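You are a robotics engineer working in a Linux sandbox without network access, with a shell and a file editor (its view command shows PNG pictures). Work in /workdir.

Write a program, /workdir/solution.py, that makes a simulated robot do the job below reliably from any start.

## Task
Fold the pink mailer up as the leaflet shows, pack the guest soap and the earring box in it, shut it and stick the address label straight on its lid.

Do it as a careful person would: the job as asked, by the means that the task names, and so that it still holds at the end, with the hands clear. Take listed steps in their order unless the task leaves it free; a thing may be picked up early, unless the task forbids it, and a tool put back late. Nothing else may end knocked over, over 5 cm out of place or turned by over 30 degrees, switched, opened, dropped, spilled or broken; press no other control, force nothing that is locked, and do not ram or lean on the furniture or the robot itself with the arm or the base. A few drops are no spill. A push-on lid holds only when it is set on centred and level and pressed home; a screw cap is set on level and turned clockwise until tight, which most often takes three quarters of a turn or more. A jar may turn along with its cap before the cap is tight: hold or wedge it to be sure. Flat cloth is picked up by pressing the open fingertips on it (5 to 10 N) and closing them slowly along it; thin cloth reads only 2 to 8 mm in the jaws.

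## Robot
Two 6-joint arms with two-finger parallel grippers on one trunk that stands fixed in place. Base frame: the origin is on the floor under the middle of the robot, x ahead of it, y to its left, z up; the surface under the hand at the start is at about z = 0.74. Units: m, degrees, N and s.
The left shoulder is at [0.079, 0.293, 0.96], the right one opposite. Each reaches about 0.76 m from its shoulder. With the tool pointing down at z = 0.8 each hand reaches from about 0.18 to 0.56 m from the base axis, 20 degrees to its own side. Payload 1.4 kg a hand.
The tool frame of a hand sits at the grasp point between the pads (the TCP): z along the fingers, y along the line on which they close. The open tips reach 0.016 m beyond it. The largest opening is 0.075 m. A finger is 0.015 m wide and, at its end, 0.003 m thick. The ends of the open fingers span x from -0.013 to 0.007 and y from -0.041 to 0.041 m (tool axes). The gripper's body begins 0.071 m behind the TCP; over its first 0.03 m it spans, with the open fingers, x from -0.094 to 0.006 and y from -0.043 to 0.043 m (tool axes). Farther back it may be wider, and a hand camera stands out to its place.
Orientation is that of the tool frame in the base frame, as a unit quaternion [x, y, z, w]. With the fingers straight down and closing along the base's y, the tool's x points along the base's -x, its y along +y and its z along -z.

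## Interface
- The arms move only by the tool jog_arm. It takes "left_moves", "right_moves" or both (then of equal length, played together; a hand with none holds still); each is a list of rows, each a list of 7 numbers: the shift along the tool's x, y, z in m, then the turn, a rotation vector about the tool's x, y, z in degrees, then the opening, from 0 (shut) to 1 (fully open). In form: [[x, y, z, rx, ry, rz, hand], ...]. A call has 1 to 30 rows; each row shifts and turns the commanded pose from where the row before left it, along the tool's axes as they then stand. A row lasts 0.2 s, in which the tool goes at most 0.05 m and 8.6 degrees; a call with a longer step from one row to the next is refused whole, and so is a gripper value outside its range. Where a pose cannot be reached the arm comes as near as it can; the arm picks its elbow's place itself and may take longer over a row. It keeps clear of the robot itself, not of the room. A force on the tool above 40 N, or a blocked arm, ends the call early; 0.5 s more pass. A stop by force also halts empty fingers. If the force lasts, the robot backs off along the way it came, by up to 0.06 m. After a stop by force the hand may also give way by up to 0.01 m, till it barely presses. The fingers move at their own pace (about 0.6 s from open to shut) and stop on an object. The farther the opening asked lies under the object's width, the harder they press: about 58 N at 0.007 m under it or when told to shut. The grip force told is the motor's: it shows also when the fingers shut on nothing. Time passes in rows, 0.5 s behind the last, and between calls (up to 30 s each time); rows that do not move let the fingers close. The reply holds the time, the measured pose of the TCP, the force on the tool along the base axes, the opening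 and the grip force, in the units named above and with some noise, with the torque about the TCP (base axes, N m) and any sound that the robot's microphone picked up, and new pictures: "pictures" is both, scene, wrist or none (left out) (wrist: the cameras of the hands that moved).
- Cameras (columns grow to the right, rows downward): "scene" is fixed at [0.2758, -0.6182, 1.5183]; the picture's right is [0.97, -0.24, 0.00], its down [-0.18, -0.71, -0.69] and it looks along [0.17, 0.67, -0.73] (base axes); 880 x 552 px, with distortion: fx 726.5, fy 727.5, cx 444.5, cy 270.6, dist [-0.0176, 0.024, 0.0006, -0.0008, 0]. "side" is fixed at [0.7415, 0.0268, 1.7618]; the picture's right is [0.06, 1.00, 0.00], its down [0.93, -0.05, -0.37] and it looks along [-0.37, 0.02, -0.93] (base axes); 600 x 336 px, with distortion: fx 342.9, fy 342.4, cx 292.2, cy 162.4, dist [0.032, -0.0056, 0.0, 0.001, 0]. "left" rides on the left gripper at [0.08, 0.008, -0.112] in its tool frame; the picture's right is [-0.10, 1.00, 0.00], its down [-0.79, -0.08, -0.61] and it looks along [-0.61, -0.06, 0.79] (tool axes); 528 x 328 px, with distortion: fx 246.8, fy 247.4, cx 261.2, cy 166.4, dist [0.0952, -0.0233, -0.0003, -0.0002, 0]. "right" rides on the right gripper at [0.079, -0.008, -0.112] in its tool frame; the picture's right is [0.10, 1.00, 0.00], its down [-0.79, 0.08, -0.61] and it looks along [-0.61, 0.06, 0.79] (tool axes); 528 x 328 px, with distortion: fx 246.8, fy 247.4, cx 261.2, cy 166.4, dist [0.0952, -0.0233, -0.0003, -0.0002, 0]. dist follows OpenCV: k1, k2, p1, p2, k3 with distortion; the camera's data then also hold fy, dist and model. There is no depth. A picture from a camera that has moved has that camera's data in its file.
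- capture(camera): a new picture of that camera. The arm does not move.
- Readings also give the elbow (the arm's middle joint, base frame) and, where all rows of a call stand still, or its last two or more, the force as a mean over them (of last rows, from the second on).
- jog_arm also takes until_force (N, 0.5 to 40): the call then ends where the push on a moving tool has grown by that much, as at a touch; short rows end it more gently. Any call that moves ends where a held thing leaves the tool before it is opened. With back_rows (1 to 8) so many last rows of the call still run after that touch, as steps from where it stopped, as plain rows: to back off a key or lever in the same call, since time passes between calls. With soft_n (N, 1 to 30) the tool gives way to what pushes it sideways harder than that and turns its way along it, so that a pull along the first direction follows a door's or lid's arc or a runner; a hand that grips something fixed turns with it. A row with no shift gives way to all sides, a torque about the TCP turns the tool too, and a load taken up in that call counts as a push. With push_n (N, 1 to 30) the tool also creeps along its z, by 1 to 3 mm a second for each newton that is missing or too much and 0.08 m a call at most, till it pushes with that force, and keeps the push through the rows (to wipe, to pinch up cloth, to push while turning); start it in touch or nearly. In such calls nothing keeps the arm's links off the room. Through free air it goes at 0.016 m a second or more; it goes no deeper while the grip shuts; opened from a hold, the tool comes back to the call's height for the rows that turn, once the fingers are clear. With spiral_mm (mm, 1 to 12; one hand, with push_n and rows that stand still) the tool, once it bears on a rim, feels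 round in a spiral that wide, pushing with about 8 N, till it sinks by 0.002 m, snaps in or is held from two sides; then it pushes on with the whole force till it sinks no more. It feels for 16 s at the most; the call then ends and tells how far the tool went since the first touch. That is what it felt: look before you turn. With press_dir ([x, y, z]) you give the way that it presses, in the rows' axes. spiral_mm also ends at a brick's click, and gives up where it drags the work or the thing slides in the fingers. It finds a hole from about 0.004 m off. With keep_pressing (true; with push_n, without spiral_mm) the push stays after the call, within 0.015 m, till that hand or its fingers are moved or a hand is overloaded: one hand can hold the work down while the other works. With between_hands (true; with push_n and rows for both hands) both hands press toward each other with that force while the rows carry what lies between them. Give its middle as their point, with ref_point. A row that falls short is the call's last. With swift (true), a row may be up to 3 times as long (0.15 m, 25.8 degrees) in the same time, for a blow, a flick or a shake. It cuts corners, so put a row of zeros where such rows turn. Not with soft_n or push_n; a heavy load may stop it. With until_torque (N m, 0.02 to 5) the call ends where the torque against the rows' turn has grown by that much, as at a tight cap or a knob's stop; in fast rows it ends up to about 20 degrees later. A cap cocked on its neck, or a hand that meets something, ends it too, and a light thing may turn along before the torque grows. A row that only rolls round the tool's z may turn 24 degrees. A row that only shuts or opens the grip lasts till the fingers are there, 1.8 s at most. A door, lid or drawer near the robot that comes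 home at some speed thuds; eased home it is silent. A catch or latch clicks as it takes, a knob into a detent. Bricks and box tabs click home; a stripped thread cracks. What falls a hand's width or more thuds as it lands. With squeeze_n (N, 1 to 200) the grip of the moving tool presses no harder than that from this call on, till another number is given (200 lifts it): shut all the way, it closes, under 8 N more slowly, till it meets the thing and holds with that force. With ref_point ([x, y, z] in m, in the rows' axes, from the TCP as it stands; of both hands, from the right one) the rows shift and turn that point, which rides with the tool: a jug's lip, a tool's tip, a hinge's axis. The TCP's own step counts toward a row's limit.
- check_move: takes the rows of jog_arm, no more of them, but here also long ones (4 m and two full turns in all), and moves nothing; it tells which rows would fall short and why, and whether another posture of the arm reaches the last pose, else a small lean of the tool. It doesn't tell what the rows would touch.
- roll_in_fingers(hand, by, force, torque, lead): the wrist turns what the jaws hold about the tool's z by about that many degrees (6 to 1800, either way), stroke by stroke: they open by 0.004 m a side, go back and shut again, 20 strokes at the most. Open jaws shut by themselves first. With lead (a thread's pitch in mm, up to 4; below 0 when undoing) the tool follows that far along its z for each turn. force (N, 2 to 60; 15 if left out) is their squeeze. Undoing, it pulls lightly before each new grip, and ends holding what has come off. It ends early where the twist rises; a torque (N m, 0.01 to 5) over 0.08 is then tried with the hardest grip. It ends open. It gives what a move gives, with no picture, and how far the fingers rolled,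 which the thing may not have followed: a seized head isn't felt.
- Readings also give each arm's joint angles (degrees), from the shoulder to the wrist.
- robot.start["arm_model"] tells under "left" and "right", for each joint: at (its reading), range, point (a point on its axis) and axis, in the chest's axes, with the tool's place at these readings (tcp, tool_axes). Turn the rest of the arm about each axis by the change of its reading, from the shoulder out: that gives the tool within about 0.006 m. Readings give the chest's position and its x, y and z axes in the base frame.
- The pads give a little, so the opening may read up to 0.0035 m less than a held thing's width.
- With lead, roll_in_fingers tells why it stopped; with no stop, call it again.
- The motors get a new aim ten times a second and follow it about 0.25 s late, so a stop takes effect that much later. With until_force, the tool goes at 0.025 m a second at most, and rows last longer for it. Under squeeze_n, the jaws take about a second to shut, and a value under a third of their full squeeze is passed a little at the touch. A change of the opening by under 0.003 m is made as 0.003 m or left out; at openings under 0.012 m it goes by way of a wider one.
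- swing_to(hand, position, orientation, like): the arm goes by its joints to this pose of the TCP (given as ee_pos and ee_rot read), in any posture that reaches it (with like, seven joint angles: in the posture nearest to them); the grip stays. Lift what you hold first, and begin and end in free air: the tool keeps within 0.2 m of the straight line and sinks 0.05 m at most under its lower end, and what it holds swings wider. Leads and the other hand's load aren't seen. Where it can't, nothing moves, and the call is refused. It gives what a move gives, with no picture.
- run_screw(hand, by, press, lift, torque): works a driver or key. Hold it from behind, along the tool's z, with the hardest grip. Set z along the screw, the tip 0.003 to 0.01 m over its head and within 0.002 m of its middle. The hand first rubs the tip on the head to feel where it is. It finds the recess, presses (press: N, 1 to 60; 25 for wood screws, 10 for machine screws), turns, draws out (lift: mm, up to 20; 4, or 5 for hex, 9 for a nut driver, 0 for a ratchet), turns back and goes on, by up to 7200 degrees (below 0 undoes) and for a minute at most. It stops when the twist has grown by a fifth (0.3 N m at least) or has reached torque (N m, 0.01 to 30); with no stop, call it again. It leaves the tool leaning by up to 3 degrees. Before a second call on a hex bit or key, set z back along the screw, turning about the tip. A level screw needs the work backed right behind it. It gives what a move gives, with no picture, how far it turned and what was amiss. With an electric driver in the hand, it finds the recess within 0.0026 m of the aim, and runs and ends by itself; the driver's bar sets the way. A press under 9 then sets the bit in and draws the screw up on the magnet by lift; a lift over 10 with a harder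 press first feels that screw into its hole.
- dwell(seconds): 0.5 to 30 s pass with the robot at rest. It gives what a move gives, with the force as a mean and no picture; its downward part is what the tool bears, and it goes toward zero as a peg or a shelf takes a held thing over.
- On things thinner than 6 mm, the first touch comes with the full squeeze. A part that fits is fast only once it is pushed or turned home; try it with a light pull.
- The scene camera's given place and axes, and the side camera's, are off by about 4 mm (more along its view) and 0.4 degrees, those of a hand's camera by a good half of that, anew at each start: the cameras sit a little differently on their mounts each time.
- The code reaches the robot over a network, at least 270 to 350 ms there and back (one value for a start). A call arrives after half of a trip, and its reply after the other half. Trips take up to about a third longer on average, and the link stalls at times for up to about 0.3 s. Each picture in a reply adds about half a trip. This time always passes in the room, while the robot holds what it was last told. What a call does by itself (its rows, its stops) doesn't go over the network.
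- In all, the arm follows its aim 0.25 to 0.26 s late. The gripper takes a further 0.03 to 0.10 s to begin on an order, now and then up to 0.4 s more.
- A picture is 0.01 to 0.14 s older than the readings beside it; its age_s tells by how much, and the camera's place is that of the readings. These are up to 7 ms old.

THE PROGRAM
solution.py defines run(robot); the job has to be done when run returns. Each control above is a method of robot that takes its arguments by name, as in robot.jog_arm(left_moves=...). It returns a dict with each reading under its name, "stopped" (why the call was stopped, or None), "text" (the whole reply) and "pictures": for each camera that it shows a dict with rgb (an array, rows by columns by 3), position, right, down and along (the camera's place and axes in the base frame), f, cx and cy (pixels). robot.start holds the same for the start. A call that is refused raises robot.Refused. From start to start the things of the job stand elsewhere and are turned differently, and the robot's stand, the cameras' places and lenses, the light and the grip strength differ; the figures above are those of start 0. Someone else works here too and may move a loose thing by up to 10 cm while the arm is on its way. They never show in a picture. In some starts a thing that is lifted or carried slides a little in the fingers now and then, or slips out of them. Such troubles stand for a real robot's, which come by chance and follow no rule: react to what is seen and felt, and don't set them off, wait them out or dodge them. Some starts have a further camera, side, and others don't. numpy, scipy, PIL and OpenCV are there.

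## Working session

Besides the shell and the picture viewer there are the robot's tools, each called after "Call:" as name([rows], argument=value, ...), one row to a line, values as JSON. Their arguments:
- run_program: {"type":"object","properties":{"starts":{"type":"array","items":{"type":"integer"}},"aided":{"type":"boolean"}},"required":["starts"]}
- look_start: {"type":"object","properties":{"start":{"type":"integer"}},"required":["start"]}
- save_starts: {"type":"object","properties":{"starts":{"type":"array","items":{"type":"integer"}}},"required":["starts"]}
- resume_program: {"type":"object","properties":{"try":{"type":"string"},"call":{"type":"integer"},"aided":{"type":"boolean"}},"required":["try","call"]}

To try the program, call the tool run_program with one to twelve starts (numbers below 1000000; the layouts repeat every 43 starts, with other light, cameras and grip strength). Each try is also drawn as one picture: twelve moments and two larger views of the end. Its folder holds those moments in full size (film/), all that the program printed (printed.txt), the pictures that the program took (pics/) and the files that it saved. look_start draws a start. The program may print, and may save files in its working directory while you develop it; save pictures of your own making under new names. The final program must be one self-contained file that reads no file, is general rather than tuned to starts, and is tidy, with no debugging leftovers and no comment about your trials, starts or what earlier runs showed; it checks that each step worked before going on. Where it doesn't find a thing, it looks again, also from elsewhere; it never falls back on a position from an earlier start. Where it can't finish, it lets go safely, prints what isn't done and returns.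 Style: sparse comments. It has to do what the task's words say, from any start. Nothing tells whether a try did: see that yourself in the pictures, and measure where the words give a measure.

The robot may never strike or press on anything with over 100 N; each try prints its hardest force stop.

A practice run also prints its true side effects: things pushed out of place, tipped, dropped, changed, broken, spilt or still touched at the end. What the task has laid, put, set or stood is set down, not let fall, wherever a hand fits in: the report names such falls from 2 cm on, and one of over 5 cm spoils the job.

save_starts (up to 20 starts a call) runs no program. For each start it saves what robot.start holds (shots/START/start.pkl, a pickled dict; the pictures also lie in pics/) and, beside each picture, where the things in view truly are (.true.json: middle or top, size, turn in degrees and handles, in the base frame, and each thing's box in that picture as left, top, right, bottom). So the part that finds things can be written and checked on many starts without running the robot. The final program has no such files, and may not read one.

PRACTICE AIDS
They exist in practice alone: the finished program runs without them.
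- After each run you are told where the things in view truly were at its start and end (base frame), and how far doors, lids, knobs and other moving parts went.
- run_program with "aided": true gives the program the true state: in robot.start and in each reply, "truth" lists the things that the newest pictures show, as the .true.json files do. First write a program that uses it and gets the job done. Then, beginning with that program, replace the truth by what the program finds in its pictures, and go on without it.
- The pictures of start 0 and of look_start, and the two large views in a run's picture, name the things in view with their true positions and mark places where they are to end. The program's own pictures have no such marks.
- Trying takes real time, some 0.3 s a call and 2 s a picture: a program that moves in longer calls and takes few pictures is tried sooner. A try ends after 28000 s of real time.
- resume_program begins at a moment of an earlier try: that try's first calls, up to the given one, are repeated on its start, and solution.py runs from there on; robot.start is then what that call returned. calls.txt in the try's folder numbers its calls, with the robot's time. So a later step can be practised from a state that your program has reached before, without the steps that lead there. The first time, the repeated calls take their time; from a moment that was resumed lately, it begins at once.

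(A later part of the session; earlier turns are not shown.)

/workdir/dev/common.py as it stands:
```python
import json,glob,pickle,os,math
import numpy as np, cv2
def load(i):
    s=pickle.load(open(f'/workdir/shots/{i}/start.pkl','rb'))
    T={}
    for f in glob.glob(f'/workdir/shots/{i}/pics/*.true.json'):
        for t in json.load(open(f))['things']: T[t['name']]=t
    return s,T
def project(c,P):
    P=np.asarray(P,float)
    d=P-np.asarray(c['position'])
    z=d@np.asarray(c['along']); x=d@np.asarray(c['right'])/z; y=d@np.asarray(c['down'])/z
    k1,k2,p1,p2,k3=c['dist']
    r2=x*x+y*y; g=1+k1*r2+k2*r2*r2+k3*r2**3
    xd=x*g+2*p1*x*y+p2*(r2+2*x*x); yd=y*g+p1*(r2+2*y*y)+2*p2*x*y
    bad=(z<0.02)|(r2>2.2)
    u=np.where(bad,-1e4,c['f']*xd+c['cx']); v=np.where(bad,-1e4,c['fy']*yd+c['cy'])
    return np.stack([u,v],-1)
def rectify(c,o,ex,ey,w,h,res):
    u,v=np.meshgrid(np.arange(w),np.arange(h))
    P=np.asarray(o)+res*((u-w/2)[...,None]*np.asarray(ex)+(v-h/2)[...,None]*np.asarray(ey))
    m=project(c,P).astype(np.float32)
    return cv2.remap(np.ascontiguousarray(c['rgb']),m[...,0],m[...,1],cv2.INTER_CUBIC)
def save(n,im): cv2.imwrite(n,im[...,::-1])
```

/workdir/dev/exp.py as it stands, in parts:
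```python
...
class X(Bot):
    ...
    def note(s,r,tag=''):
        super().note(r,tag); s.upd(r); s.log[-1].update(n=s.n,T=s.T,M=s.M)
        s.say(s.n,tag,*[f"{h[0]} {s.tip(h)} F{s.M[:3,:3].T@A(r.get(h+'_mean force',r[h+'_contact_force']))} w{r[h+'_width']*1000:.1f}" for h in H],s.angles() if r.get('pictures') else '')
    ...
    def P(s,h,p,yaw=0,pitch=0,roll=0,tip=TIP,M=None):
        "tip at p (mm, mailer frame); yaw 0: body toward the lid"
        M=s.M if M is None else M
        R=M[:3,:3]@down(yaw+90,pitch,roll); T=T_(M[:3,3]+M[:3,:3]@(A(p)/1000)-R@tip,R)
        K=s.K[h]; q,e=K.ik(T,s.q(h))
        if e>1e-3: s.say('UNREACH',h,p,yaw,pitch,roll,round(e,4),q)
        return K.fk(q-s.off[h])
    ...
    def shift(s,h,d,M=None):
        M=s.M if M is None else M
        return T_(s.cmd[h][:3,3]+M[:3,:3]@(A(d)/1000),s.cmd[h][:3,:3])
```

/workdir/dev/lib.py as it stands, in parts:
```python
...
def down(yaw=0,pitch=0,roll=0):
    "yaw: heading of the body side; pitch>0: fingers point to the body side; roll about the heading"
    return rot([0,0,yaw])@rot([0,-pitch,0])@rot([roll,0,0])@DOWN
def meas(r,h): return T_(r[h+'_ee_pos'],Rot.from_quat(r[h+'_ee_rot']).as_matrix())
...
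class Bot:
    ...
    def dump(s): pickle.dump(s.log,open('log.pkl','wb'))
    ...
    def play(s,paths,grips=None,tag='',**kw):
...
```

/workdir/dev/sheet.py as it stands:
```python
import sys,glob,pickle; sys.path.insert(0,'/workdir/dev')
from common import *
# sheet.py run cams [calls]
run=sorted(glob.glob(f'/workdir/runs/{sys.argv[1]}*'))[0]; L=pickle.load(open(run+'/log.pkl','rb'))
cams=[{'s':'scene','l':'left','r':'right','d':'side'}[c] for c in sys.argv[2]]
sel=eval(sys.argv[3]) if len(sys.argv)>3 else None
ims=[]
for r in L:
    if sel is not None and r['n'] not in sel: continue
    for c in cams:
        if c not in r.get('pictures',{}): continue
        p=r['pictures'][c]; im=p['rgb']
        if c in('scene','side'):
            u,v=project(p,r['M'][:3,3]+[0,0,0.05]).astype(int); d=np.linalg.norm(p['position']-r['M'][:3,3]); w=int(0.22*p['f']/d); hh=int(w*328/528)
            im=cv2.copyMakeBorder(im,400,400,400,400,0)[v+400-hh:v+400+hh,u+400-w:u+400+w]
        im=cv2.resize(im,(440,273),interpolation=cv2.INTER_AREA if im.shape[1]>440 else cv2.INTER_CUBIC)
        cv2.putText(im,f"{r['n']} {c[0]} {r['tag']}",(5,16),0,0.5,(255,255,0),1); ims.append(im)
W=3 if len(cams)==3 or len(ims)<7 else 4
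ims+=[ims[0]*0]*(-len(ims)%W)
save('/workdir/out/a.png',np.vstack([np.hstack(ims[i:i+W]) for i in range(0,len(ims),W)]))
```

View /workdir/out/a.png

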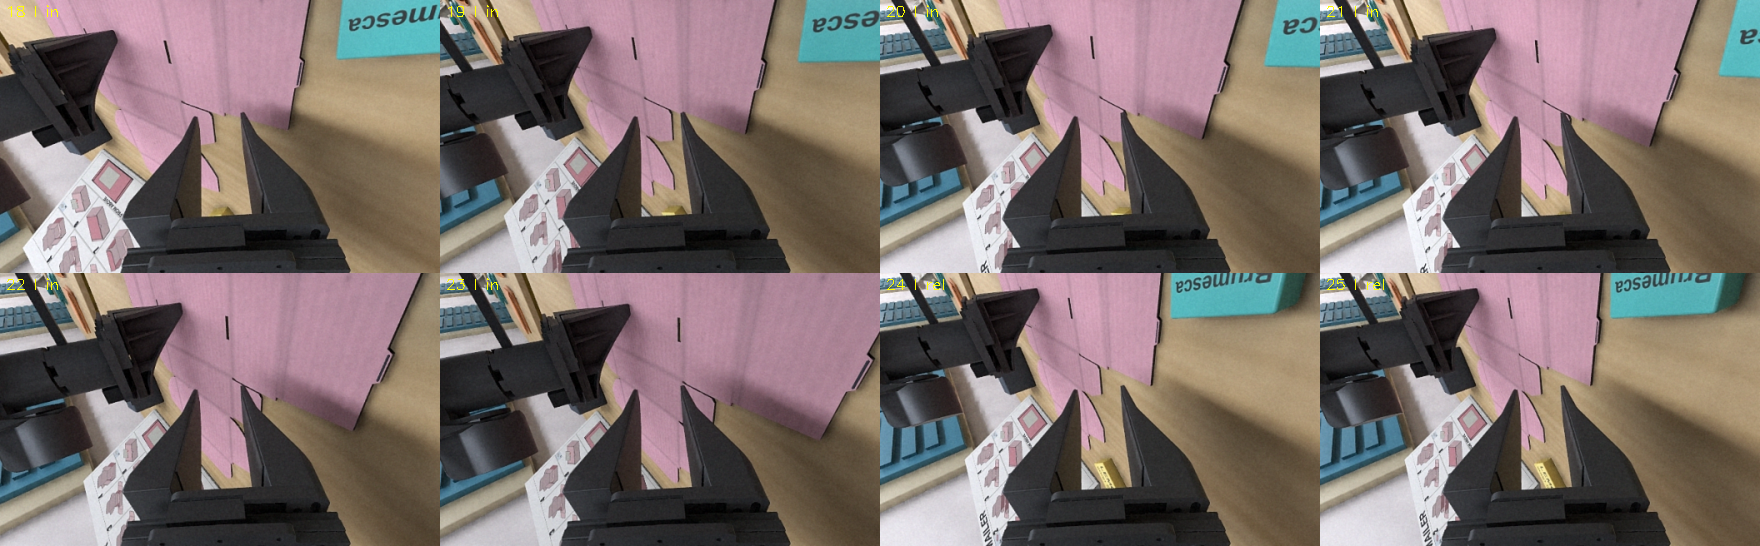

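```bash
cd /workdir && cat > solution.py <<'E'
import sys; sys.path.insert(0,'/workdir/dev')
from exp import *
def run(robot):
    b=X(robot,20,('010',17)); P=b.P
    for d in ([4,0,4],[5,0,3],[6,0,2],[8,0,2],[10,0,2],[15,0,5],[20,0,5],[20,0,5]):
        b.go(left=b.shift('left',d),step=0.003,tag='in',hold=1,pictures='both')
    b.go(left=b.shift('left',[-100,0,-10]),step=0.02,tag='rel',hold=3,pictures='both')
    b.go(left=b.cmd['left'],tag='rel',hold=25,pictures='both')
    b.dump()
E
```

```text
(no output)
```

Call:
resume_program(try="010_start20", call=17, aided=true)

```text
start 20: the program ran to its end; ended at 62 s after 10 calls; force stops 0; side effects: order mailer is still touched; picture: runs/012_start20/film.png
truly, at the start (base frame, m): pink mailer middle [0.438, 0.045, 0.741], turned -86.0 degrees; guest soap middle [0.679, 0.22, 0.749], turned 51.0 degrees; pink mailer inside top [0.442, 0.046, 0.743], turned -86.0 degrees; earring box middle [0.375, 0.306, 0.749], turned -77.0 degrees; address label middle [0.61, -0.24, 0.815], turned -64.0 degrees; pink mailer right front ear middle [0.365, -0.073, 0.741], turned to -0.0 degrees (shut 90.0, open 0.0); pink mailer front wall middle [0.356, 0.04, 0.741], turned to 0.0 degrees (shut 90.0, open 0.0); pink mailer left front ear middle [0.349, 0.152, 0.741], turned to -0.0 degrees (shut 90.0, open 0.0); pink mailer left inner wall middle [0.424, 0.236, 0.741], turned to -0.0 degrees (shut 90.0, open 0.0); pink mailer left wall top middle [0.426, 0.203, 0.741], turned to -0.0 degrees (shut 90.0, open 0.0); pink mailer left outer wall middle [0.429, 0.169, 0.741], turned to -0.0 degrees (shut 90.0, open 0.0); pink mailer right outer wall middle [0.446, -0.078, 0.741], turned to -0.0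 degrees (shut 90.0, open 0.0); pink mailer right wall top middle [0.449, -0.112, 0.741], turned to -0.0 degrees (shut 90.0, open 0.0); pink mailer right inner wall middle [0.451, -0.145, 0.741], turned to -0.0 degrees (shut 90.0, open 0.0); pink mailer left back ear middle [0.51, 0.163, 0.741], turned to 0.0 degrees (shut 90.0, open 0.0); pink mailer right back ear middle [0.526, -0.061, 0.741], turned to 0.0 degrees (shut 90.0, open 0.0)
truly, at the end (base frame, m): pink mailer middle [0.437, 0.046, 0.741], turned -86.0 degrees; guest soap middle [0.679, 0.22, 0.749], turned 51.0 degrees; pink mailer inside top [0.441, 0.046, 0.743], turned -86.0 degrees; earring box middle [0.375, 0.306, 0.749], turned -77.0 degrees; address label middle [0.61, -0.24, 0.815], turned -64.0 degrees; pink mailer left inner wall middle [0.424, 0.236, 0.742], turned to -0.1 degrees (shut 90.0, open 0.0); pink mailer front wall middle [0.356, 0.04, 0.741], turned to 0.0 degrees (shut 90.0, open 0.0); pink mailer left wall top middle [0.426, 0.203, 0.742], turned to -0.2 degrees (shut 90.0, open 0.0); pink mailer back wall middle [0.519, 0.051, 0.741], turned to 0.0 degrees (shut 90.0, open 0.0); pink mailer left outer wall middle [0.429, 0.169, 0.742], turned to 0.2 degrees (shut 90.0, open 0.0); pink mailer right outer wall middle [0.446, -0.078, 0.741], turned to 0.0 degrees (shut 90.0, open 0.0); pink mailer left back ear middle [0.51, 0.163, 0.741], turned to 0.0 degrees (shut 90.0, open 0.0); pink mailer right front ear middle [0.365, -0.072, 0.741], turned to 0.0 degrees (shut 90.0, open 0.0); pink mailer right back ear middle [0.526, -0.061, 0.741], turned to 0.0 degrees (shut 90.0, open 0.0); pink mailer left front ear middle [0.349, 0.152, 0.741], turned to 0.0 degrees (shut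 90.0, open 0.0); pink mailer right wall top middle [0.449, -0.112, 0.741], turned to -0.0 degrees (shut 90.0, open 0.0)
truly, parts that move: pink mailer right front ear turns from 90 (shut) to 0 (open) degrees: -0 at the start, -0 to -0 on the way, 0 at the end; pink mailer front wall turns from 90 (shut) to 0 (open) degrees: 0 at the start, 0 to 0 on the way, 0 at the end; pink mailer left front ear turns from 90 (shut) to 0 (open) degrees: -0 at the start, -0 to -0 on the way, 0 at the end; pink mailer left inner wall turns from 90 (shut) to 0 (open) degrees: -0 at the start, -0.1 to 9.2 on the way, -0.1 at the end; pink mailer left wall top turns from 90 (shut) to 0 (open) degrees: -0 at the start, -0.2 to 9 on the way, -0.2 at the end; pink mailer left outer wall turns from 90 (shut) to 0 (open) degrees: -0 at the start, -0 to 0.2 on the way, 0.2 at the end; pink mailer right outer wall turns from 90 (shut) to 0 (open) degrees: -0 at the start, -0 to -0 on the way, 0 at the end; pink mailer right wall top turns from 90 (shut) to 0 (open) degrees: -0 at the start, -0 to -0 on the way, -0 at the end
```

```bash
cd /workdir && R=$(ls runs | tail -1); cat runs/$R/log.txt; python3 dev/sheet.py $R l "range(19,27)"
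```

```text
18 in l [-187.2   24.2   35.8] F[-1.2  3.2 -1.1] w30.4 r [ 0.1 -3.7  2.8] F[ 5.2 -0.1 16.2] w0.0 M[0.438, 0.045, 0.741] -86.0 t0 
19 in l [-182.6   23.5   37.9] F[-0.7  5.3 -1.4] w30.4 r [ 0.1 -3.7  2.8] F[ 4.1  0.8 16.6] w0.0 M[0.438, 0.045, 0.741] -86.0 t0 
20 in l [-176.4   23.9   40.6] F[-1.  -0.3 -1.6] w30.4 r [ 0.1 -3.7  2.8] F[ 3.4  0.6 15.9] w0.0 M[0.438, 0.045, 0.741] -86.0 t0 
21 in l [-169.3   23.3   43.1] F[-0.3  3.  -2.2] w30.4 r [-0.  -3.7  2.8] F[ 3.6  0.  16.8] w0.0 M[0.438, 0.045, 0.741] -86.0 t0 
22 in l [-158.8   23.7   45. ] F[-0.8  3.2 -2.3] w30.4 r [-0.  -3.7  2.9] F[ 4.4  0.3 16.7] w0.0 M[0.438, 0.045, 0.741] -86.0 t0 
23 in l [-143.5   22.9   50.1] F[-0.5  3.8 -1.8] w30.4 r [-0.  -3.7  2.9] F[ 3.8  0.3 15.7] w0.0 M[0.438, 0.045, 0.741] -86.0 t0 
24 in l [-122.8   23.8   55.4] F[-0.5  0.6 -1.8] w30.4 r [-0.  -3.8  2.8] F[ 2.6  1.9 15.6] w0.0 M[0.438, 0.045, 0.741] -86.0 t0 
25 in l [-102.    22.7   60.5] F[-0.8  1.2 -2.7] w30.4 r [-0.1 -3.8  2.9] F[ 3.   2.3 16.6] w0.0 M[0.438, 0.045, 0.741] -86.0 t0 
26 rel l [-202.3   26.5   54.2] F[ 0.6 -5.1  0.9] w30.4 r [ 0.8 -3.9  2.9] F[ 3.2  1.7 16.5] w0.0 M[0.438, 0.046, 0.741] -86.0 t0 
27 rel l [-202.2   27.8   54.2] F[ 0.6 -3.9  0.8] w30.4 r [ 0.9 -2.9  2.9] F[ 3.2  1.7 16.5] w0.0 M[0.437, 0.046, 0.741] -86.0 t0 
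```

View /workdir/out/a.png

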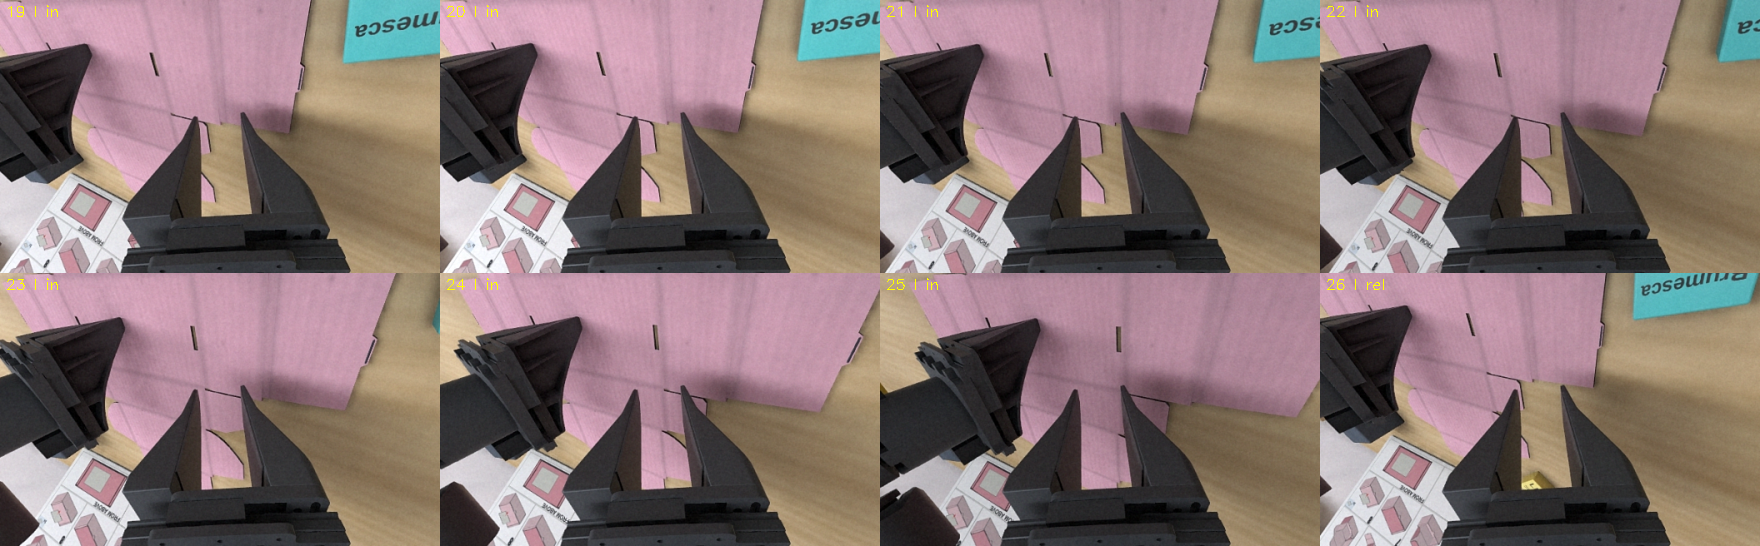

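```bash
cd /workdir && cat > solution.py <<'E'
import sys; sys.path.insert(0,'/workdir/dev')
from exp import *
def run(robot):
    b=X(robot,20,('010',9)); P=b.P
    s=lambda d:b.shift('left',d)
    arc=[s([3,0,4])]+[s([3+63*(1-np.cos(a)),0,4+63*np.sin(a)]) for a in np.radians(np.arange(6,55,6))]
    b.play({'left':arc},tag='arc',pictures='both')
    b.go(left=b.shift('left',[-60,0,0]),step=0.02,tag='rel',hold=3,pictures='both')
    b.go(left=b.cmd['left'],tag='rel',hold=25,pictures='both')
    b.dump()
E
```

```text
(no output)
```

Call:
resume_program(try="010_start20", call=9, aided=true)

```text
start 20: the program ran to its end; ended at 30 s after 3 calls; force stops 0; side effects: order mailer is still touched; picture: runs/013_start20/film.png
truly, at the start (base frame, m): pink mailer middle [0.438, 0.045, 0.741], turned -86.0 degrees; guest soap middle [0.679, 0.22, 0.749], turned 51.0 degrees; pink mailer inside top [0.442, 0.046, 0.743], turned -86.0 degrees; earring box middle [0.375, 0.306, 0.749], turned -77.0 degrees; address label middle [0.61, -0.24, 0.815], turned -64.0 degrees; pink mailer right front ear middle [0.365, -0.073, 0.741], turned to -0.0 degrees (shut 90.0, open 0.0); pink mailer front wall middle [0.356, 0.04, 0.741], turned to 0.0 degrees (shut 90.0, open 0.0); pink mailer left front ear middle [0.349, 0.152, 0.741], turned to -0.0 degrees (shut 90.0, open 0.0); pink mailer left inner wall middle [0.424, 0.236, 0.741], turned to -0.0 degrees (shut 90.0, open 0.0); pink mailer left wall top middle [0.426, 0.203, 0.741], turned to -0.0 degrees (shut 90.0, open 0.0); pink mailer left outer wall middle [0.429, 0.169, 0.741], turned to -0.0 degrees (shut 90.0, open 0.0); pink mailer right outer wall middle [0.446, -0.078, 0.741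], turned to -0.0 degrees (shut 90.0, open 0.0); pink mailer right wall top middle [0.449, -0.112, 0.741], turned to -0.0 degrees (shut 90.0, open 0.0); pink mailer right inner wall middle [0.451, -0.145, 0.741], turned to -0.0 degrees (shut 90.0, open 0.0); pink mailer left back ear middle [0.51, 0.163, 0.741], turned to 0.0 degrees (shut 90.0, open 0.0); pink mailer right back ear middle [0.526, -0.061, 0.741], turned to 0.0 degrees (shut 90.0, open 0.0)
truly, at the end (base frame, m): pink mailer middle [0.438, 0.046, 0.741], turned -86.0 degrees; guest soap middle [0.679, 0.22, 0.749], turned 51.0 degrees; pink mailer inside top [0.442, 0.046, 0.743], turned -86.0 degrees; earring box middle [0.375, 0.306, 0.749], turned -77.0 degrees; address label middle [0.61, -0.24, 0.815], turned -64.0 degrees; pink mailer front wall middle [0.356, 0.04, 0.741], turned to 0.0 degrees (shut 90.0, open 0.0); pink mailer left inner wall middle [0.424, 0.236, 0.742], turned to 0.1 degrees (shut 90.0, open 0.0); pink mailer back wall middle [0.52, 0.051, 0.741], turned to 0.0 degrees (shut 90.0, open 0.0); pink mailer left wall top middle [0.426, 0.203, 0.742], turned to -0.0 degrees (shut 90.0, open 0.0); pink mailer right outer wall middle [0.446, -0.078, 0.741], turned to 0.0 degrees (shut 90.0, open 0.0); pink mailer right front ear middle [0.365, -0.072, 0.741], turned to 0.0 degrees (shut 90.0, open 0.0); pink mailer left outer wall middle [0.429, 0.169, 0.742], turned to 0.4 degrees (shut 90.0, open 0.0); pink mailer right back ear middle [0.526, -0.061, 0.741], turned to 0.0 degrees (shut 90.0, open 0.0); pink mailer left front ear middle [0.349, 0.152, 0.741], turned to 0.0 degrees (shut 90.0, open 0.0); pink mailer left back ear middle [0.51, 0.163, 0.741], turned to 0.0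 degrees (shut 90.0, open 0.0); pink mailer right wall top middle [0.449, -0.112, 0.741], turned to -0.0 degrees (shut 90.0, open 0.0)
truly, parts that move: pink mailer right front ear turns from 90 (shut) to 0 (open) degrees: -0 at the start, -0 to -0 on the way, 0 at the end; pink mailer front wall turns from 90 (shut) to 0 (open) degrees: 0 at the start, 0 to 0 on the way, 0 at the end; pink mailer left front ear turns from 90 (shut) to 0 (open) degrees: -0 at the start, -0 to -0 on the way, 0 at the end; pink mailer left inner wall turns from 90 (shut) to 0 (open) degrees: -0 at the start, -0 to 0.1 on the way, 0.1 at the end; pink mailer left wall top turns from 90 (shut) to 0 (open) degrees: -0 at the start, -0 to -0 on the way, -0 at the end; pink mailer left outer wall turns from 90 (shut) to 0 (open) degrees: -0 at the start, -0 to 0.4 on the way, 0.4 at the end; pink mailer right outer wall turns from 90 (shut) to 0 (open) degrees: -0 at the start, -0 to -0 on the way, 0 at the end; pink mailer right wall top turns from 90 (shut) to 0 (open) degrees: -0 at the start, -0 to -0 on the way, -0 at the end
```

```bash
cd /workdir && R=$(ls runs | tail -1); cat runs/$R/log.txt
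```

```text
10 arc l [-174.6   27.3   54.9] F[-0.8  1.  -1.8] w30.4 r [ 0.  -3.7  2.8] F[ 5.2 -1.6 15.5] w0.0 M[0.438, 0.045, 0.741] -86.0 t0 
11 rel l [-234.1   28.6   60.1] F[ 0.7 -5.2  1.1] w30.4 r [ 0.  -3.7  2.9] F[ 5.3 -2.4 16. ] w0.0 M[0.438, 0.045, 0.741] -86.0 t0 
12 rel l [-233.1   28.8   59.9] F[ 0.9 -4.3  0.7] w30.4 r [ 1.  -3.8  2.8] F[ 5.1 -1.9 16.3] w0.0 M[0.438, 0.046, 0.741] -86.0 t0 
```

```bash
cd /workdir && cat >> dev/exp.py <<'E'
    def peek(s,tag='peek',cam='side'):
        r=s.rb.capture(camera=cam); r={**s.r,**r}; s.note(r,tag)
E
cat > solution.py <<'E'
import sys; sys.path.insert(0,'/workdir/dev')
from exp import *
def run(robot):
    b=X(robot,20); P=b.P
    w=0.03
    R=lambda p,**k:P('right',p,**{**dict(yaw=0,pitch=0,roll=10),**k})
    L=lambda p,**k:P('left',p,**{**dict(yaw=0,pitch=0,roll=-30,tip=A([-0.002,w/2+0.002,0.016])),**k})
    b.go(left=L([-228,25,80]),right=R([0,0,80]),gl=w/0.075,gr=0)
    b.go(right=R([0,0,6]),tag='hover')
    b.go(right=b.shift('right',[0,0,0]),hold=10,push_n=15,keep_pressing=True,tag='keep')
    for ro in (-30,-15,-3):
        b.say('roll',ro)
        b.go(left=[L([-228,25,40],roll=ro),L([-228,25,8],roll=ro)],step=0.02,hold=1,tag='near')
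        b.go(left=L([-228,25,-10],roll=ro),until_force=7,step=0.003,tag='touch')
        b.go(left=b.shift('left',[14,0,0]),step=0.005,tag='push')
        c=b.cmd['left']
        s=lambda d:T_(c[:3,3]+b.M[:3,:3]@A(d)/1000,c[:3,:3])
        arc=[s([2,0,2]),s([3,0,4])]+[s([3+63*(1-np.cos(a)),0,4+63*np.sin(a)]) for a in np.radians(np.arange(4,66,4))]
        for k in (0,6,9,12,15):
            b.play({'left':arc[k:k+(6 if k==0 else 3)]},tag='arc',pictures='wrist')
        b.go(left=L([-240,25,60],roll=ro),step=0.02,tag='rel',pictures='wrist')
    b.dump()
E
```

```text
(no output)
```

Call:
run_program(starts=[20], aided=true)

```text
start 20: the program ran to its end; ended at 55 s after 30 calls; force stops 0; side effects: order mailer is still touched; picture: runs/014_start20/film.png
truly, at the start (base frame, m): pink mailer middle [0.438, 0.045, 0.741], turned -86.0 degrees; guest soap middle [0.679, 0.22, 0.749], turned 51.0 degrees; pink mailer inside top [0.442, 0.046, 0.743], turned -86.0 degrees; earring box middle [0.375, 0.306, 0.749], turned -77.0 degrees; address label middle [0.61, -0.24, 0.815], turned -64.0 degrees; pink mailer right front ear middle [0.365, -0.073, 0.741], turned to -0.0 degrees (shut 90.0, open 0.0); pink mailer front wall middle [0.356, 0.04, 0.741], turned to 0.0 degrees (shut 90.0, open 0.0); pink mailer left front ear middle [0.349, 0.152, 0.741], turned to -0.0 degrees (shut 90.0, open 0.0); pink mailer left inner wall middle [0.424, 0.236, 0.741], turned to -0.0 degrees (shut 90.0, open 0.0); pink mailer left wall top middle [0.426, 0.203, 0.741], turned to -0.0 degrees (shut 90.0, open 0.0); pink mailer left outer wall middle [0.429, 0.169, 0.741], turned to -0.0 degrees (shut 90.0, open 0.0); pink mailer right outer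 wall middle [0.446, -0.078, 0.741], turned to -0.0 degrees (shut 90.0, open 0.0); pink mailer right wall top middle [0.449, -0.112, 0.741], turned to -0.0 degrees (shut 90.0, open 0.0); pink mailer right inner wall middle [0.451, -0.145, 0.741], turned to -0.0 degrees (shut 90.0, open 0.0); pink mailer left back ear middle [0.51, 0.163, 0.741], turned to 0.0 degrees (shut 90.0, open 0.0); pink mailer right back ear middle [0.526, -0.061, 0.741], turned to 0.0 degrees (shut 90.0, open 0.0)
truly, at the end (base frame, m): pink mailer middle [0.438, 0.046, 0.741], turned -86.0 degrees; guest soap middle [0.679, 0.22, 0.749], turned 51.0 degrees; pink mailer inside top [0.442, 0.046, 0.743], turned -86.0 degrees; earring box middle [0.375, 0.306, 0.749], turned -77.0 degrees; address label middle [0.61, -0.24, 0.815], turned -64.0 degrees; pink mailer front wall middle [0.356, 0.04, 0.741], turned to 0.0 degrees (shut 90.0, open 0.0); pink mailer left inner wall middle [0.424, 0.235, 0.748], turned to 3.6 degrees (shut 90.0, open 0.0); pink mailer back wall middle [0.52, 0.052, 0.741], turned to 0.0 degrees (shut 90.0, open 0.0); pink mailer left wall top middle [0.427, 0.203, 0.742], turned to 8.0 degrees (shut 90.0, open 0.0); pink mailer right outer wall middle [0.446, -0.078, 0.741], turned to 0.0 degrees (shut 90.0, open 0.0); pink mailer left outer wall middle [0.429, 0.169, 0.741], turned to -0.0 degrees (shut 90.0, open 0.0); pink mailer right front ear middle [0.365, -0.072, 0.741], turned to 0.0 degrees (shut 90.0, open 0.0); pink mailer right back ear middle [0.526, -0.061, 0.742], turned to 0.0 degrees (shut 90.0, open 0.0); pink mailer left front ear middle [0.349, 0.152, 0.741], turned to 0.0 degrees (shut 90.0, open 0.0); pink mailer left back ear middle [0.51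, 0.164, 0.742], turned to 0.0 degrees (shut 90.0, open 0.0); pink mailer right wall top middle [0.449, -0.112, 0.741], turned to -0.0 degrees (shut 90.0, open 0.0)
truly, parts that move: pink mailer right front ear turns from 90 (shut) to 0 (open) degrees: -0 at the start, -0 to -0 on the way, 0 at the end; pink mailer front wall turns from 90 (shut) to 0 (open) degrees: 0 at the start, 0 to 0 on the way, 0 at the end; pink mailer left front ear turns from 90 (shut) to 0 (open) degrees: -0 at the start, -0 to -0 on the way, 0 at the end; pink mailer left inner wall turns from 90 (shut) to 0 (open) degrees: -0 at the start, -0.1 to 19.6 on the way, 3.6 at the end; pink mailer left wall top turns from 90 (shut) to 0 (open) degrees: -0 at the start, -0.2 to 43 on the way, 8 at the end; pink mailer left outer wall turns from 90 (shut) to 0 (open) degrees: -0 at the start, -0 to 3.5 on the way, -0 at the end; pink mailer right outer wall turns from 90 (shut) to 0 (open) degrees: -0 at the start, -0 to -0 on the way, 0 at the end; pink mailer right wall top turns from 90 (shut) to 0 (open) degrees: -0 at the start, -0 to -0 on the way, -0 at the end
```

```bash
cd /workdir && R=$(ls runs | tail -1); cat runs/$R/log.txt | sed 's/ r \[.*w0.0//'
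```

```text
1  l [-216.9   23.5   91.3] F[ 0.6 -5.8  0.9] w30.4 
2 hover l [-214.3   25.4   92.2] F[ 0.1 -4.1  0.2] w30.4 
3 keep l [-213.3   25.5   92.2] F[ 0.6 -4.4  0.3] w30.4 
roll -30
4 near l [-213.7   24.8   18.5] F[ 0.6 -1.4  2. ] w30.4 
STOP touch stopped in row 6 (left hand): the force on the tool changed by as much as was asked; the comman
5 touch l [-212.3   23.1    5.6] F[-3.2  4.8  1.8] w30.4 
6 push l [-209.7   22.8    4.3] F[-8.9  4.5  8.4] w30.7 
7 arc l [-208.7   23.3   16.7] F[-6.7 -0.8 -2.3] w30.9 M[0.438, 0.046, 0.741] -86.0 t0 liw=3 low=2 lwt=4
8 arc l [-192.8   23.1   31.9] F[-0.2  3.2 -3.1] w30.4 M[0.438, 0.046, 0.741] -86.0 t0 
9 arc l [-184.2   25.1   43.8] F[-0.5  1.9 -2.2] w30.4 M[0.438, 0.046, 0.741] -86.0 t0 
10 arc l [-174.4   26.    53.7] F[ 0.3 -0.  -3.1] w30.4 M[0.438, 0.046, 0.741] -86.0 t0 
11 arc l [-162.9   26.2   60.7] F[-0.1  0.1 -2.7] w30.4 M[0.438, 0.046, 0.741] -86.0 t0 
12 rel l [-227.2   28.2   65.6] F[ 1.1 -5.   0.3] w30.4 M[0.438, 0.046, 0.741] -86.0 t0 
roll -15
13 near l [-211.6   25.6   13.2] F[-0.2  0.3  2.1] w30.4 
STOP touch stopped in row 6 (left hand): the force on the tool changed by as much as was asked; the comman
14 touch l [-211.    23.5    1.4] F[-0.3  1.5  3.9] w30.4 
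15 push l [-207.8   23.6    0.4] F[-5.  -5.6  2.3] w30.9 
16 arc l [-206.    24.    15.4] F[-4.8  0.5 -2.6] w30.9 M[0.438, 0.046, 0.741] -86.0 t0 liw=4 low=2 lwt=4
17 arc l [-202.4   24.1   29.3] F[-5.6  0.7 -1.1] w30.9 M[0.438, 0.046, 0.741] -86.0 t0 liw=9 low=4 lwt=10
18 arc l [-196.   24.   41.] F[-5.6  0.4 -0.8] w30.9 M[0.438, 0.046, 0.741] -86.0 t0 liw=15 low=3 lwt=17
19 arc l [-184.9   24.1   50.9] F[-4.2  0.5 -0.6] w30.9 M[0.438, 0.046, 0.741] -86.0 t0 liw=18 lwt=33
20 arc l [-173.5   24.3   58.8] F[-3.8  0.2  1.6] w30.9 M[0.438, 0.046, 0.741] -86.0 t0 liw=20 lwt=43
21 rel l [-223.2   27.6   61.1] F[ 0.9  6.2 -1.9] w30.4 M[0.438, 0.046, 0.741] -86.0 t0 liw=4 lwt=17
roll -3
22 near l [-210.7   23.8   11.4] F[ 1.1 -2.1  1.7] w30.4 
STOP touch stopped in row 6 (left hand): the force on the tool changed by as much as was asked; the comman
23 touch l [-211.4   23.3   -1.4] F[-0.7 -5.5  1.3] w30.4 
24 push l [-207.2   23.6   -0.9] F[-5.1 -5.3  2.8] w30.7 
25 arc l [-194.4   26.4   16.1] F[ 0.1  0.8 -1.9] w30.4 M[0.438, 0.046, 0.741] -86.0 t0 liw=4 lwt=8
26 arc l [-189.2   26.4   28.9] F[-0.4  0.7 -2.5] w30.4 M[0.438, 0.046, 0.741] -86.0 t0 liw=4 lwt=8
27 arc l [-181.5   25.9   39.6] F[-0.7  0.  -1.7] w30.4 M[0.438, 0.046, 0.741] -86.0 t0 liw=4 lwt=8
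28 arc l [-172.4   25.7   48.9] F[-0.8  0.9 -2.6] w30.4 M[0.438, 0.046, 0.741] -86.0 t0 liw=4 lwt=8
29 arc l [-161.4   25.5   56.7] F[ 0.1  0.1 -3.6] w30.4 M[0.438, 0.046, 0.741] -86.0 t0 liw=4 lwt=8
30 rel l [-224.1   24.7   59. ] F[ 0.8  6.  -2.3] w30.4 M[0.438, 0.046, 0.741] -86.0 t0 liw=4 lwt=8
```

```bash
cd /workdir
cat > solution.py <<'E'
import sys; sys.path.insert(0,'/workdir/dev')
from exp import *
def run(robot):
    b=X(robot,20,('014',21)); P=b.P
    R=lambda p,**k:P('right',p,**{**dict(yaw=0,pitch=0,roll=25),**k})
    L=lambda p,**k:P('left',p,**{**dict(yaw=0,pitch=0,roll=-60),**k})
    b.go(right=[R([0,0,20]),R([70,0,20]),R([70,0,6])])
    b.go(right=b.shift('right',[0,0,0]),hold=10,push_n=15,keep_pressing=True,tag='keep')
    b.go(left=[L([-245,20,50]),L([-245,20,10])],gl=0,step=0.02,tag='near')
    b.go(left=[L([-200,20,10]),L([-180,20,25]),L([-150,20,40])],step=0.01,tag='under',pictures='both')
    for p in ([-125,20,45],[-96,20,45],[-75,20,40],[-60,20,30]):
        b.go(left=L(p),step=0.01,tag='push',pictures='both')
        b.go(left=L([-150,20,12]),step=0.02,tag='rel',pictures='both')
    b.go(left=b.cmd['left'],hold=28,tag='wait',pictures='both')
    b.dump()
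E
```

```text
(no output)
```

Call:
resume_program(try="014_start20", call=21, aided=true)

```text
start 20: the program ran to its end; ended at 76 s after 13 calls; force stops 0; side effects: order mailer is still touched; picture: runs/015_start20/film.png
truly, at the start (base frame, m): pink mailer middle [0.438, 0.045, 0.741], turned -86.0 degrees; guest soap middle [0.679, 0.22, 0.749], turned 51.0 degrees; pink mailer inside top [0.442, 0.046, 0.743], turned -86.0 degrees; earring box middle [0.375, 0.306, 0.749], turned -77.0 degrees; address label middle [0.61, -0.24, 0.815], turned -64.0 degrees; pink mailer right front ear middle [0.365, -0.073, 0.741], turned to -0.0 degrees (shut 90.0, open 0.0); pink mailer front wall middle [0.356, 0.04, 0.741], turned to 0.0 degrees (shut 90.0, open 0.0); pink mailer left front ear middle [0.349, 0.152, 0.741], turned to -0.0 degrees (shut 90.0, open 0.0); pink mailer left inner wall middle [0.424, 0.236, 0.741], turned to -0.0 degrees (shut 90.0, open 0.0); pink mailer left wall top middle [0.426, 0.203, 0.741], turned to -0.0 degrees (shut 90.0, open 0.0); pink mailer left outer wall middle [0.429, 0.169, 0.741], turned to -0.0 degrees (shut 90.0, open 0.0); pink mailer right outer wall middle [0.446, -0.078, 0.741], turned to -0.0 degrees (shut 90.0, open 0.0); pink mailer right wall top middle [0.449, -0.112, 0.741], turned to -0.0 degrees (shut 90.0, open 0.0); pink mailer right inner wall middle [0.451, -0.145, 0.741], turned to -0.0 degrees (shut 90.0, open 0.0); pink mailer left back ear middle [0.51, 0.163, 0.741], turned to 0.0 degrees (shut 90.0, open 0.0); pink mailer right back ear middle [0.526, -0.061, 0.741], turned to 0.0 degrees (shut 90.0, open 0.0)
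truly, at the end (base frame, m): pink mailer middle [0.439, 0.014, 0.741], turned -84.0 degrees; guest soap middle [0.679, 0.22, 0.749], turned 51.0 degrees; pink mailer inside top [0.443, 0.014, 0.743], turned -84.0 degrees; earring box middle [0.375, 0.306, 0.749], turned -77.0 degrees; address label middle [0.61, -0.24, 0.815], turned -64.0 degrees; pink mailer left outer wall middle [0.428, 0.116, 0.771], turned to 72.3 degrees (shut 90.0, open 0.0); pink mailer left wall top middle [0.427, 0.125, 0.803], turned to 18.5 degrees (shut 90.0, open 0.0); pink mailer left back ear middle [0.507, 0.134, 0.742], turned to 0.0 degrees (shut 90.0, open 0.0); pink mailer front wall middle [0.358, 0.005, 0.741], turned to 0.0 degrees (shut 90.0, open 0.0); pink mailer left inner wall middle [0.428, 0.121, 0.836], turned to 6.4 degrees (shut 90.0, open 0.0); pink mailer right outer wall middle [0.453, -0.109, 0.742], turned to 0.0 degrees (shut 90.0, open 0.0); pink mailer back wall middle [0.521, 0.023, 0.742], turned to 0.0 degrees (shut 90.0, open 0.0); pink mailer right front ear middle [0.371, -0.107, 0.742], turned to 0.0 degrees (shut 90.0, open 0.0); pink mailer left front ear middle [0.347, 0.117, 0.742], turned to 0.0 degrees (shut 90.0, open 0.0); pink mailer right back ear middle [0.531, -0.089, 0.742], turned to 0.0 degrees (shut 90.0, open 0.0); pink mailer right wall top middle [0.456, -0.143, 0.742], turned to -0.0 degrees (shut 90.0, open 0.0)
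truly, parts that move: pink mailer right front ear turns from 90 (shut) to 0 (open) degrees: -0 at the start, -0 to -0 on the way, 0 at the end; pink mailer front wall turns from 90 (shut) to 0 (open) degrees: 0 at the start, 0 to 0 on the way, 0 at the end; pink mailer left front ear turns from 90 (shut) to 0 (open) degrees: -0 at the start, -0 to -0 on the way, 0 at the end; pink mailer left inner wall turns from 90 (shut) to 0 (open) degrees: -0 at the start, -0.1 to 19.6 on the way, 6.4 at the end; pink mailer left wall top turns from 90 (shut) to 0 (open) degrees: -0 at the start, -0.2 to 43 on the way, 18.5 at the end; pink mailer left outer wall turns from 90 (shut) to 0 (open) degrees: -0 at the start, -0 to 140.1 on the way, 72.3 at the end; pink mailer right outer wall turns from 90 (shut) to 0 (open) degrees: -0 at the start, -0 to -0 on the way, 0 at the end; pink mailer right wall top turns from 90 (shut) to 0 (open) degrees: -0 at the start, -0 to -0 on the way, -0 at the end
```

```bash
cd /workdir && R=$(ls runs | tail -1); cat runs/$R/log.txt | sed 's/ r \[.*w0.0//'; python3 dev/sheet.py $R s
```

```text
22  l [-254.3   37.    61.4] F[ 0.6  4.1 -1.6] w30.4 
23 keep l [-254.4   36.9   61.6] F[ 0.4  4.2 -1.5] w30.4 
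24 near l [-245.4   17.1   11.2] F[ 2.  -4.2  1.7] w0.0 
25 under l [-154.    17.8   35.7] F[-5.8  3.8 -1.9] w0.0 M[0.439, 0.014, 0.741] -84.0 t0 liw=7 low=33 lwt=24
26 push l [-124.    17.1   51. ] F[-4.9  1.1  3.4] w0.0 M[0.439, 0.014, 0.741] -84.0 t0 liw=7 low=66 lwt=19
27 rel l [-148.9   21.6   15.2] F[ 0.9 -3.4  2.3] w0.0 M[0.439, 0.014, 0.741] -84.0 t0 liw=7 low=30 lwt=19
28 push l [-96.8  18.4  43.1] F[-1.6  3.8 -3.1] w0.0 M[0.439, 0.014, 0.741] -84.0 t0 liw=6 low=92 lwt=19
29 rel l [-149.5   24.2   12.3] F[ 1.1 -4.5  2.2] w0.0 M[0.439, 0.014, 0.741] -84.0 t0 liw=6 low=45 lwt=19
30 push l [-77.1  17.   37.1] F[-1.3  1.9 -2.2] w0.0 M[0.439, 0.014, 0.741] -84.0 t0 liw=6 low=119 lwt=19
31 rel l [-149.    24.2   10.3] F[ 1.4 -3.5  2.9] w0.0 M[0.439, 0.014, 0.741] -84.0 t0 liw=6 low=59 lwt=19
32 push l [-66.7  14.9  25.1] F[-8.1  2.2 -1.7] w0.0 M[0.439, 0.014, 0.741] -84.0 t0 liw=6 low=140 lwt=19
33 rel l [-149.3   23.8   11.2] F[ 2.1 -5.2  1.6] w0.0 M[0.439, 0.014, 0.741] -84.0 t0 liw=6 low=72 lwt=18
34 wait l [-149.6   21.7   11. ] F[ 0.9 -3.2  2.1] w0.0 M[0.439, 0.014, 0.741] -84.0 t0 liw=6 low=72 lwt=18
```

View /workdir/out/a.png

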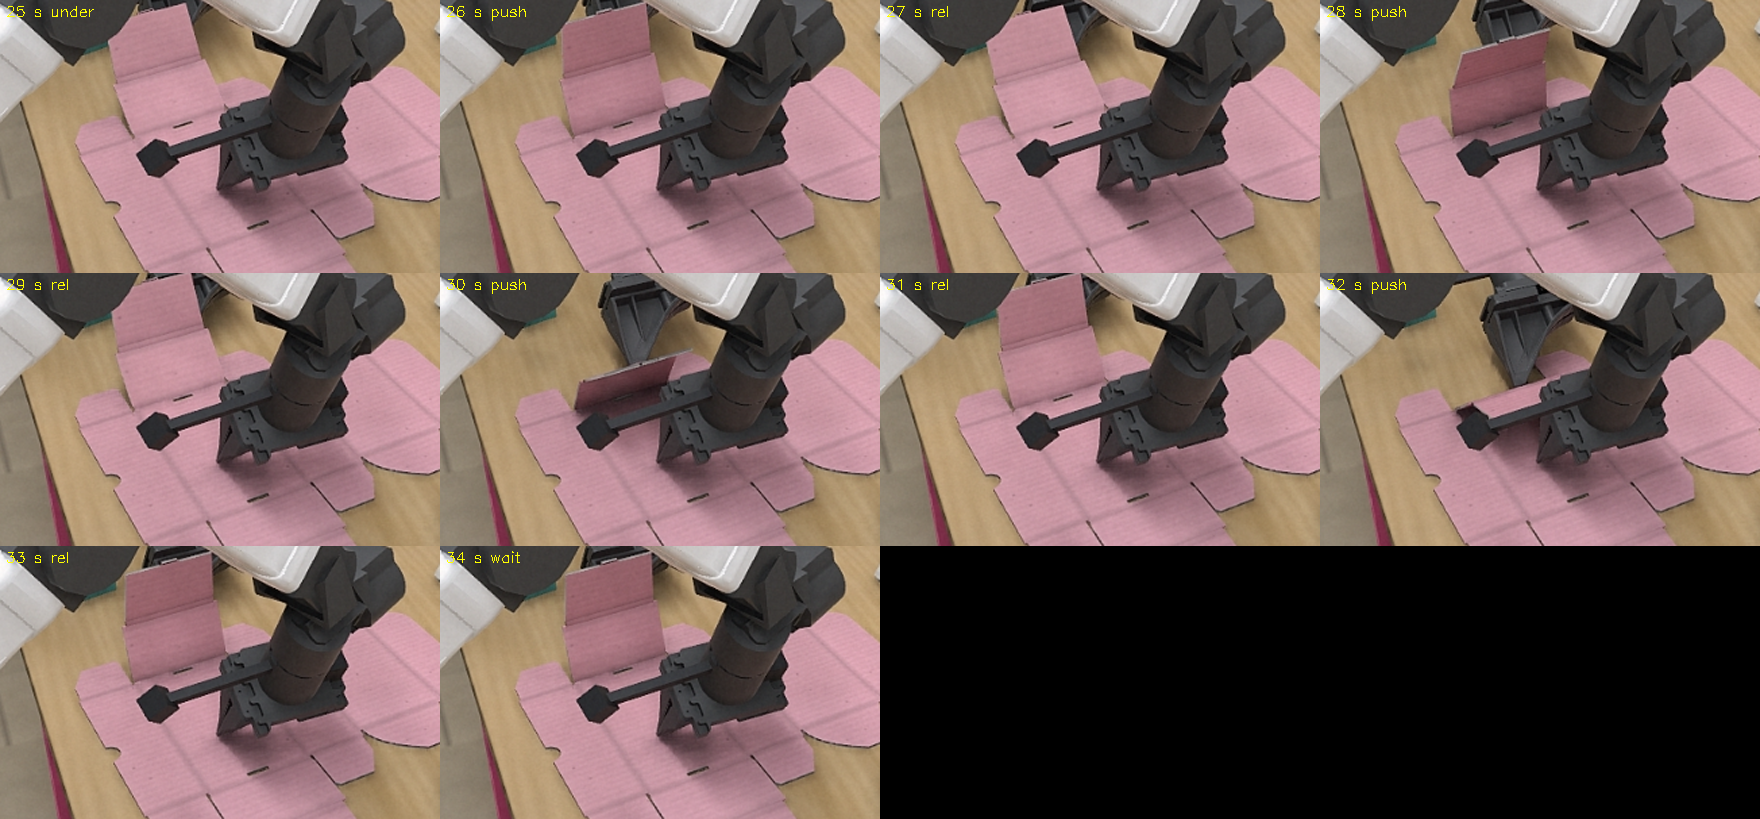

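```bash
cd /workdir
grep -E '^2[2-5]' runs/015_start20/log.txt; python3 -c "
import pickle
L=pickle.load(open('runs/014_start20/log.pkl','rb'))
print(L[2]['text'][-420:])"
python3 - <<'E'
s=open('/workdir/dev/exp.py').read()
s+='''    def hold(s,h,p,n=12,**k):
        s.go(**{h:[s.P(h,[p[0],p[1],35],**k),s.P(h,[p[0],p[1],8],**k)]},step=0.03,tag='tohold')
        s.go(**{h:s.cmd[h]},hold=9,push_n=n,keep_pressing=True,tag='keep')
        s.cmd[h]=T_(meas(s.r,h)[:3,3],s.cmd[h][:3,:3])
    def unhold(s,h,dz=40):
        s.go(**{h:s.shift(h,[0,0,dz])},step=0.015,tag='unhold')
    def flick(s,h,edge,d,radius,top=60,**k):
        "edge: point on the edge (mm), d: unit push direction"
        d=A([*d,0.]); e=A([*edge,0.]); w=0.03
        M=s.M; R=down(k.get('yaw',0)+90,k.get('pitch',0),k.get('roll',0)); sg=-np.sign(R[:,1]@d)
        tip=A([-0.002,sg*(w/2+0.002),0.016]); L=lambda p:s.P(h,p,tip=tip,M=M,**k)
        s.go(**{h:[L(e-7*d+[0,0,45]),L(e-7*d+[0,0,8])],'g'+h[0]:w/0.075},step=0.03,hold=1,tag='near')
        s.go(**{h:L(e-7*d+[0,0,-10])},until_force=7,step=0.003,tag='touch')
        s.go(**{h:s.shift(h,14*d)},step=0.005,tag='push')
        f=lambda a,z:s.shift(h,a*d+[0,0,z])
        s.play({h:[f(2,2),f(3,4)]+[f(3+radius*(1-np.cos(a)),4+radius*np.sin(a)) for a in np.radians(np.arange(4,top+1,4))]},tag='arc',pictures='wrist')
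        s.go(**{h:s.shift(h,-45*d+[0,0,8])},step=0.02,tag='rel',pictures='wrist')
'''
open('/workdir/dev/exp.py','w').write(s)
E
cat > solution.py <<'E'
import sys,time; sys.path.insert(0,'/workdir/dev')
from exp import *
def run(robot):
    t=time.time()
    b=X(robot,20); P=b.P
    b.go(left=P('left',[-60,-125,90],yaw=-90,roll=-15),right=P('right',[125,20,90],roll=20),gl=0.4,gr=0)
    b.hold('right',[125,20],roll=20)
    b.flick('left',[-60,-112],[0,1],60,yaw=-90,roll=-15)
    L=lambda p,ro:P('left',p,yaw=-90,roll=ro)
    pol=lambda a,r:[-50,-51.5-r*np.cos(np.radians(a)),1.5+r*np.sin(np.radians(a))]
    b.go(left=[L([-50,-130,40],-45),L([-50,-125,8],-50)],gl=0,step=0.02,tag='low',pictures='both')
    b.go(left=[L(pol(a,r),ro) for a,r,ro in((8,48,-50),(30,42,-50),(60,38,-45),(90,36,-35))],step=0.008,tag='90',pictures='both')
    b.go(left=[L(pol(a,r),ro) for a,r,ro in((120,38,-25),(145,40,-15),(160,42,-10))],step=0.008,tag='160',pictures='both')
    b.go(left=L(pol(185,42),-10),step=0.003,until_force=8,tag='180',pictures='both')
    b.go(left=[L(pol(a,r),ro) for a,r,ro in((150,42,-10),(120,45,-20),(90,50,-20),(60,55,-20),(60,90,-20))],step=0.01,tag='rel',pictures='both')
    b.dump(); b.say(time.time()-t)
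E
```

```text
22  l [-254.3   37.    61.4] F[ 0.6  4.1 -1.6] w30.4 r [25.7 -1.8  3.1] F[-1.2 -0.2  9.5] w0.0 
23 keep l [-254.4   36.9   61.6] F[ 0.4  4.2 -1.5] w30.4 r [23.2 -4.   1.9] F[ 2.8  0.4 16.2] w0.0 
24 near l [-245.4   17.1   11.2] F[ 2.  -4.2  1.7] w0.0 r [23.  -4.1  1.9] F[ 3.   1.  16.8] w0.0 
25 under l [-154.    17.8   35.7] F[-5.8  3.8 -1.9] w0.0 r [23.  -4.   1.8] F[ 3.4  0.9 15.9] w0.0 M[0.439, 0.014, 0.741] -84.0 t0 liw=7 low=33 lwt=24
ght_mean force: [-1.1, -3.38, 14.0]
right_still pressing with: 15
right_moment: [0.0, -0.02, 0.0]
right_width: 0.0
right_grasp_force: 46.2
right_joint angles: [37.1, 74.5, 0.0, 37.6, 65.4, 82.7, 35.3]
right_elbow: [0.279, -0.134, 1.0309]
right joints allow a turn about the tool's z of: [80.0, -160.0]
chest position: [-0.0002, -0.0002, 0.96]
chest axes: [[1.0, 0.0, 0.0002], [0.0, 1.0, 0.0001], [-0.0002, -0.0001, 1.0]]
```

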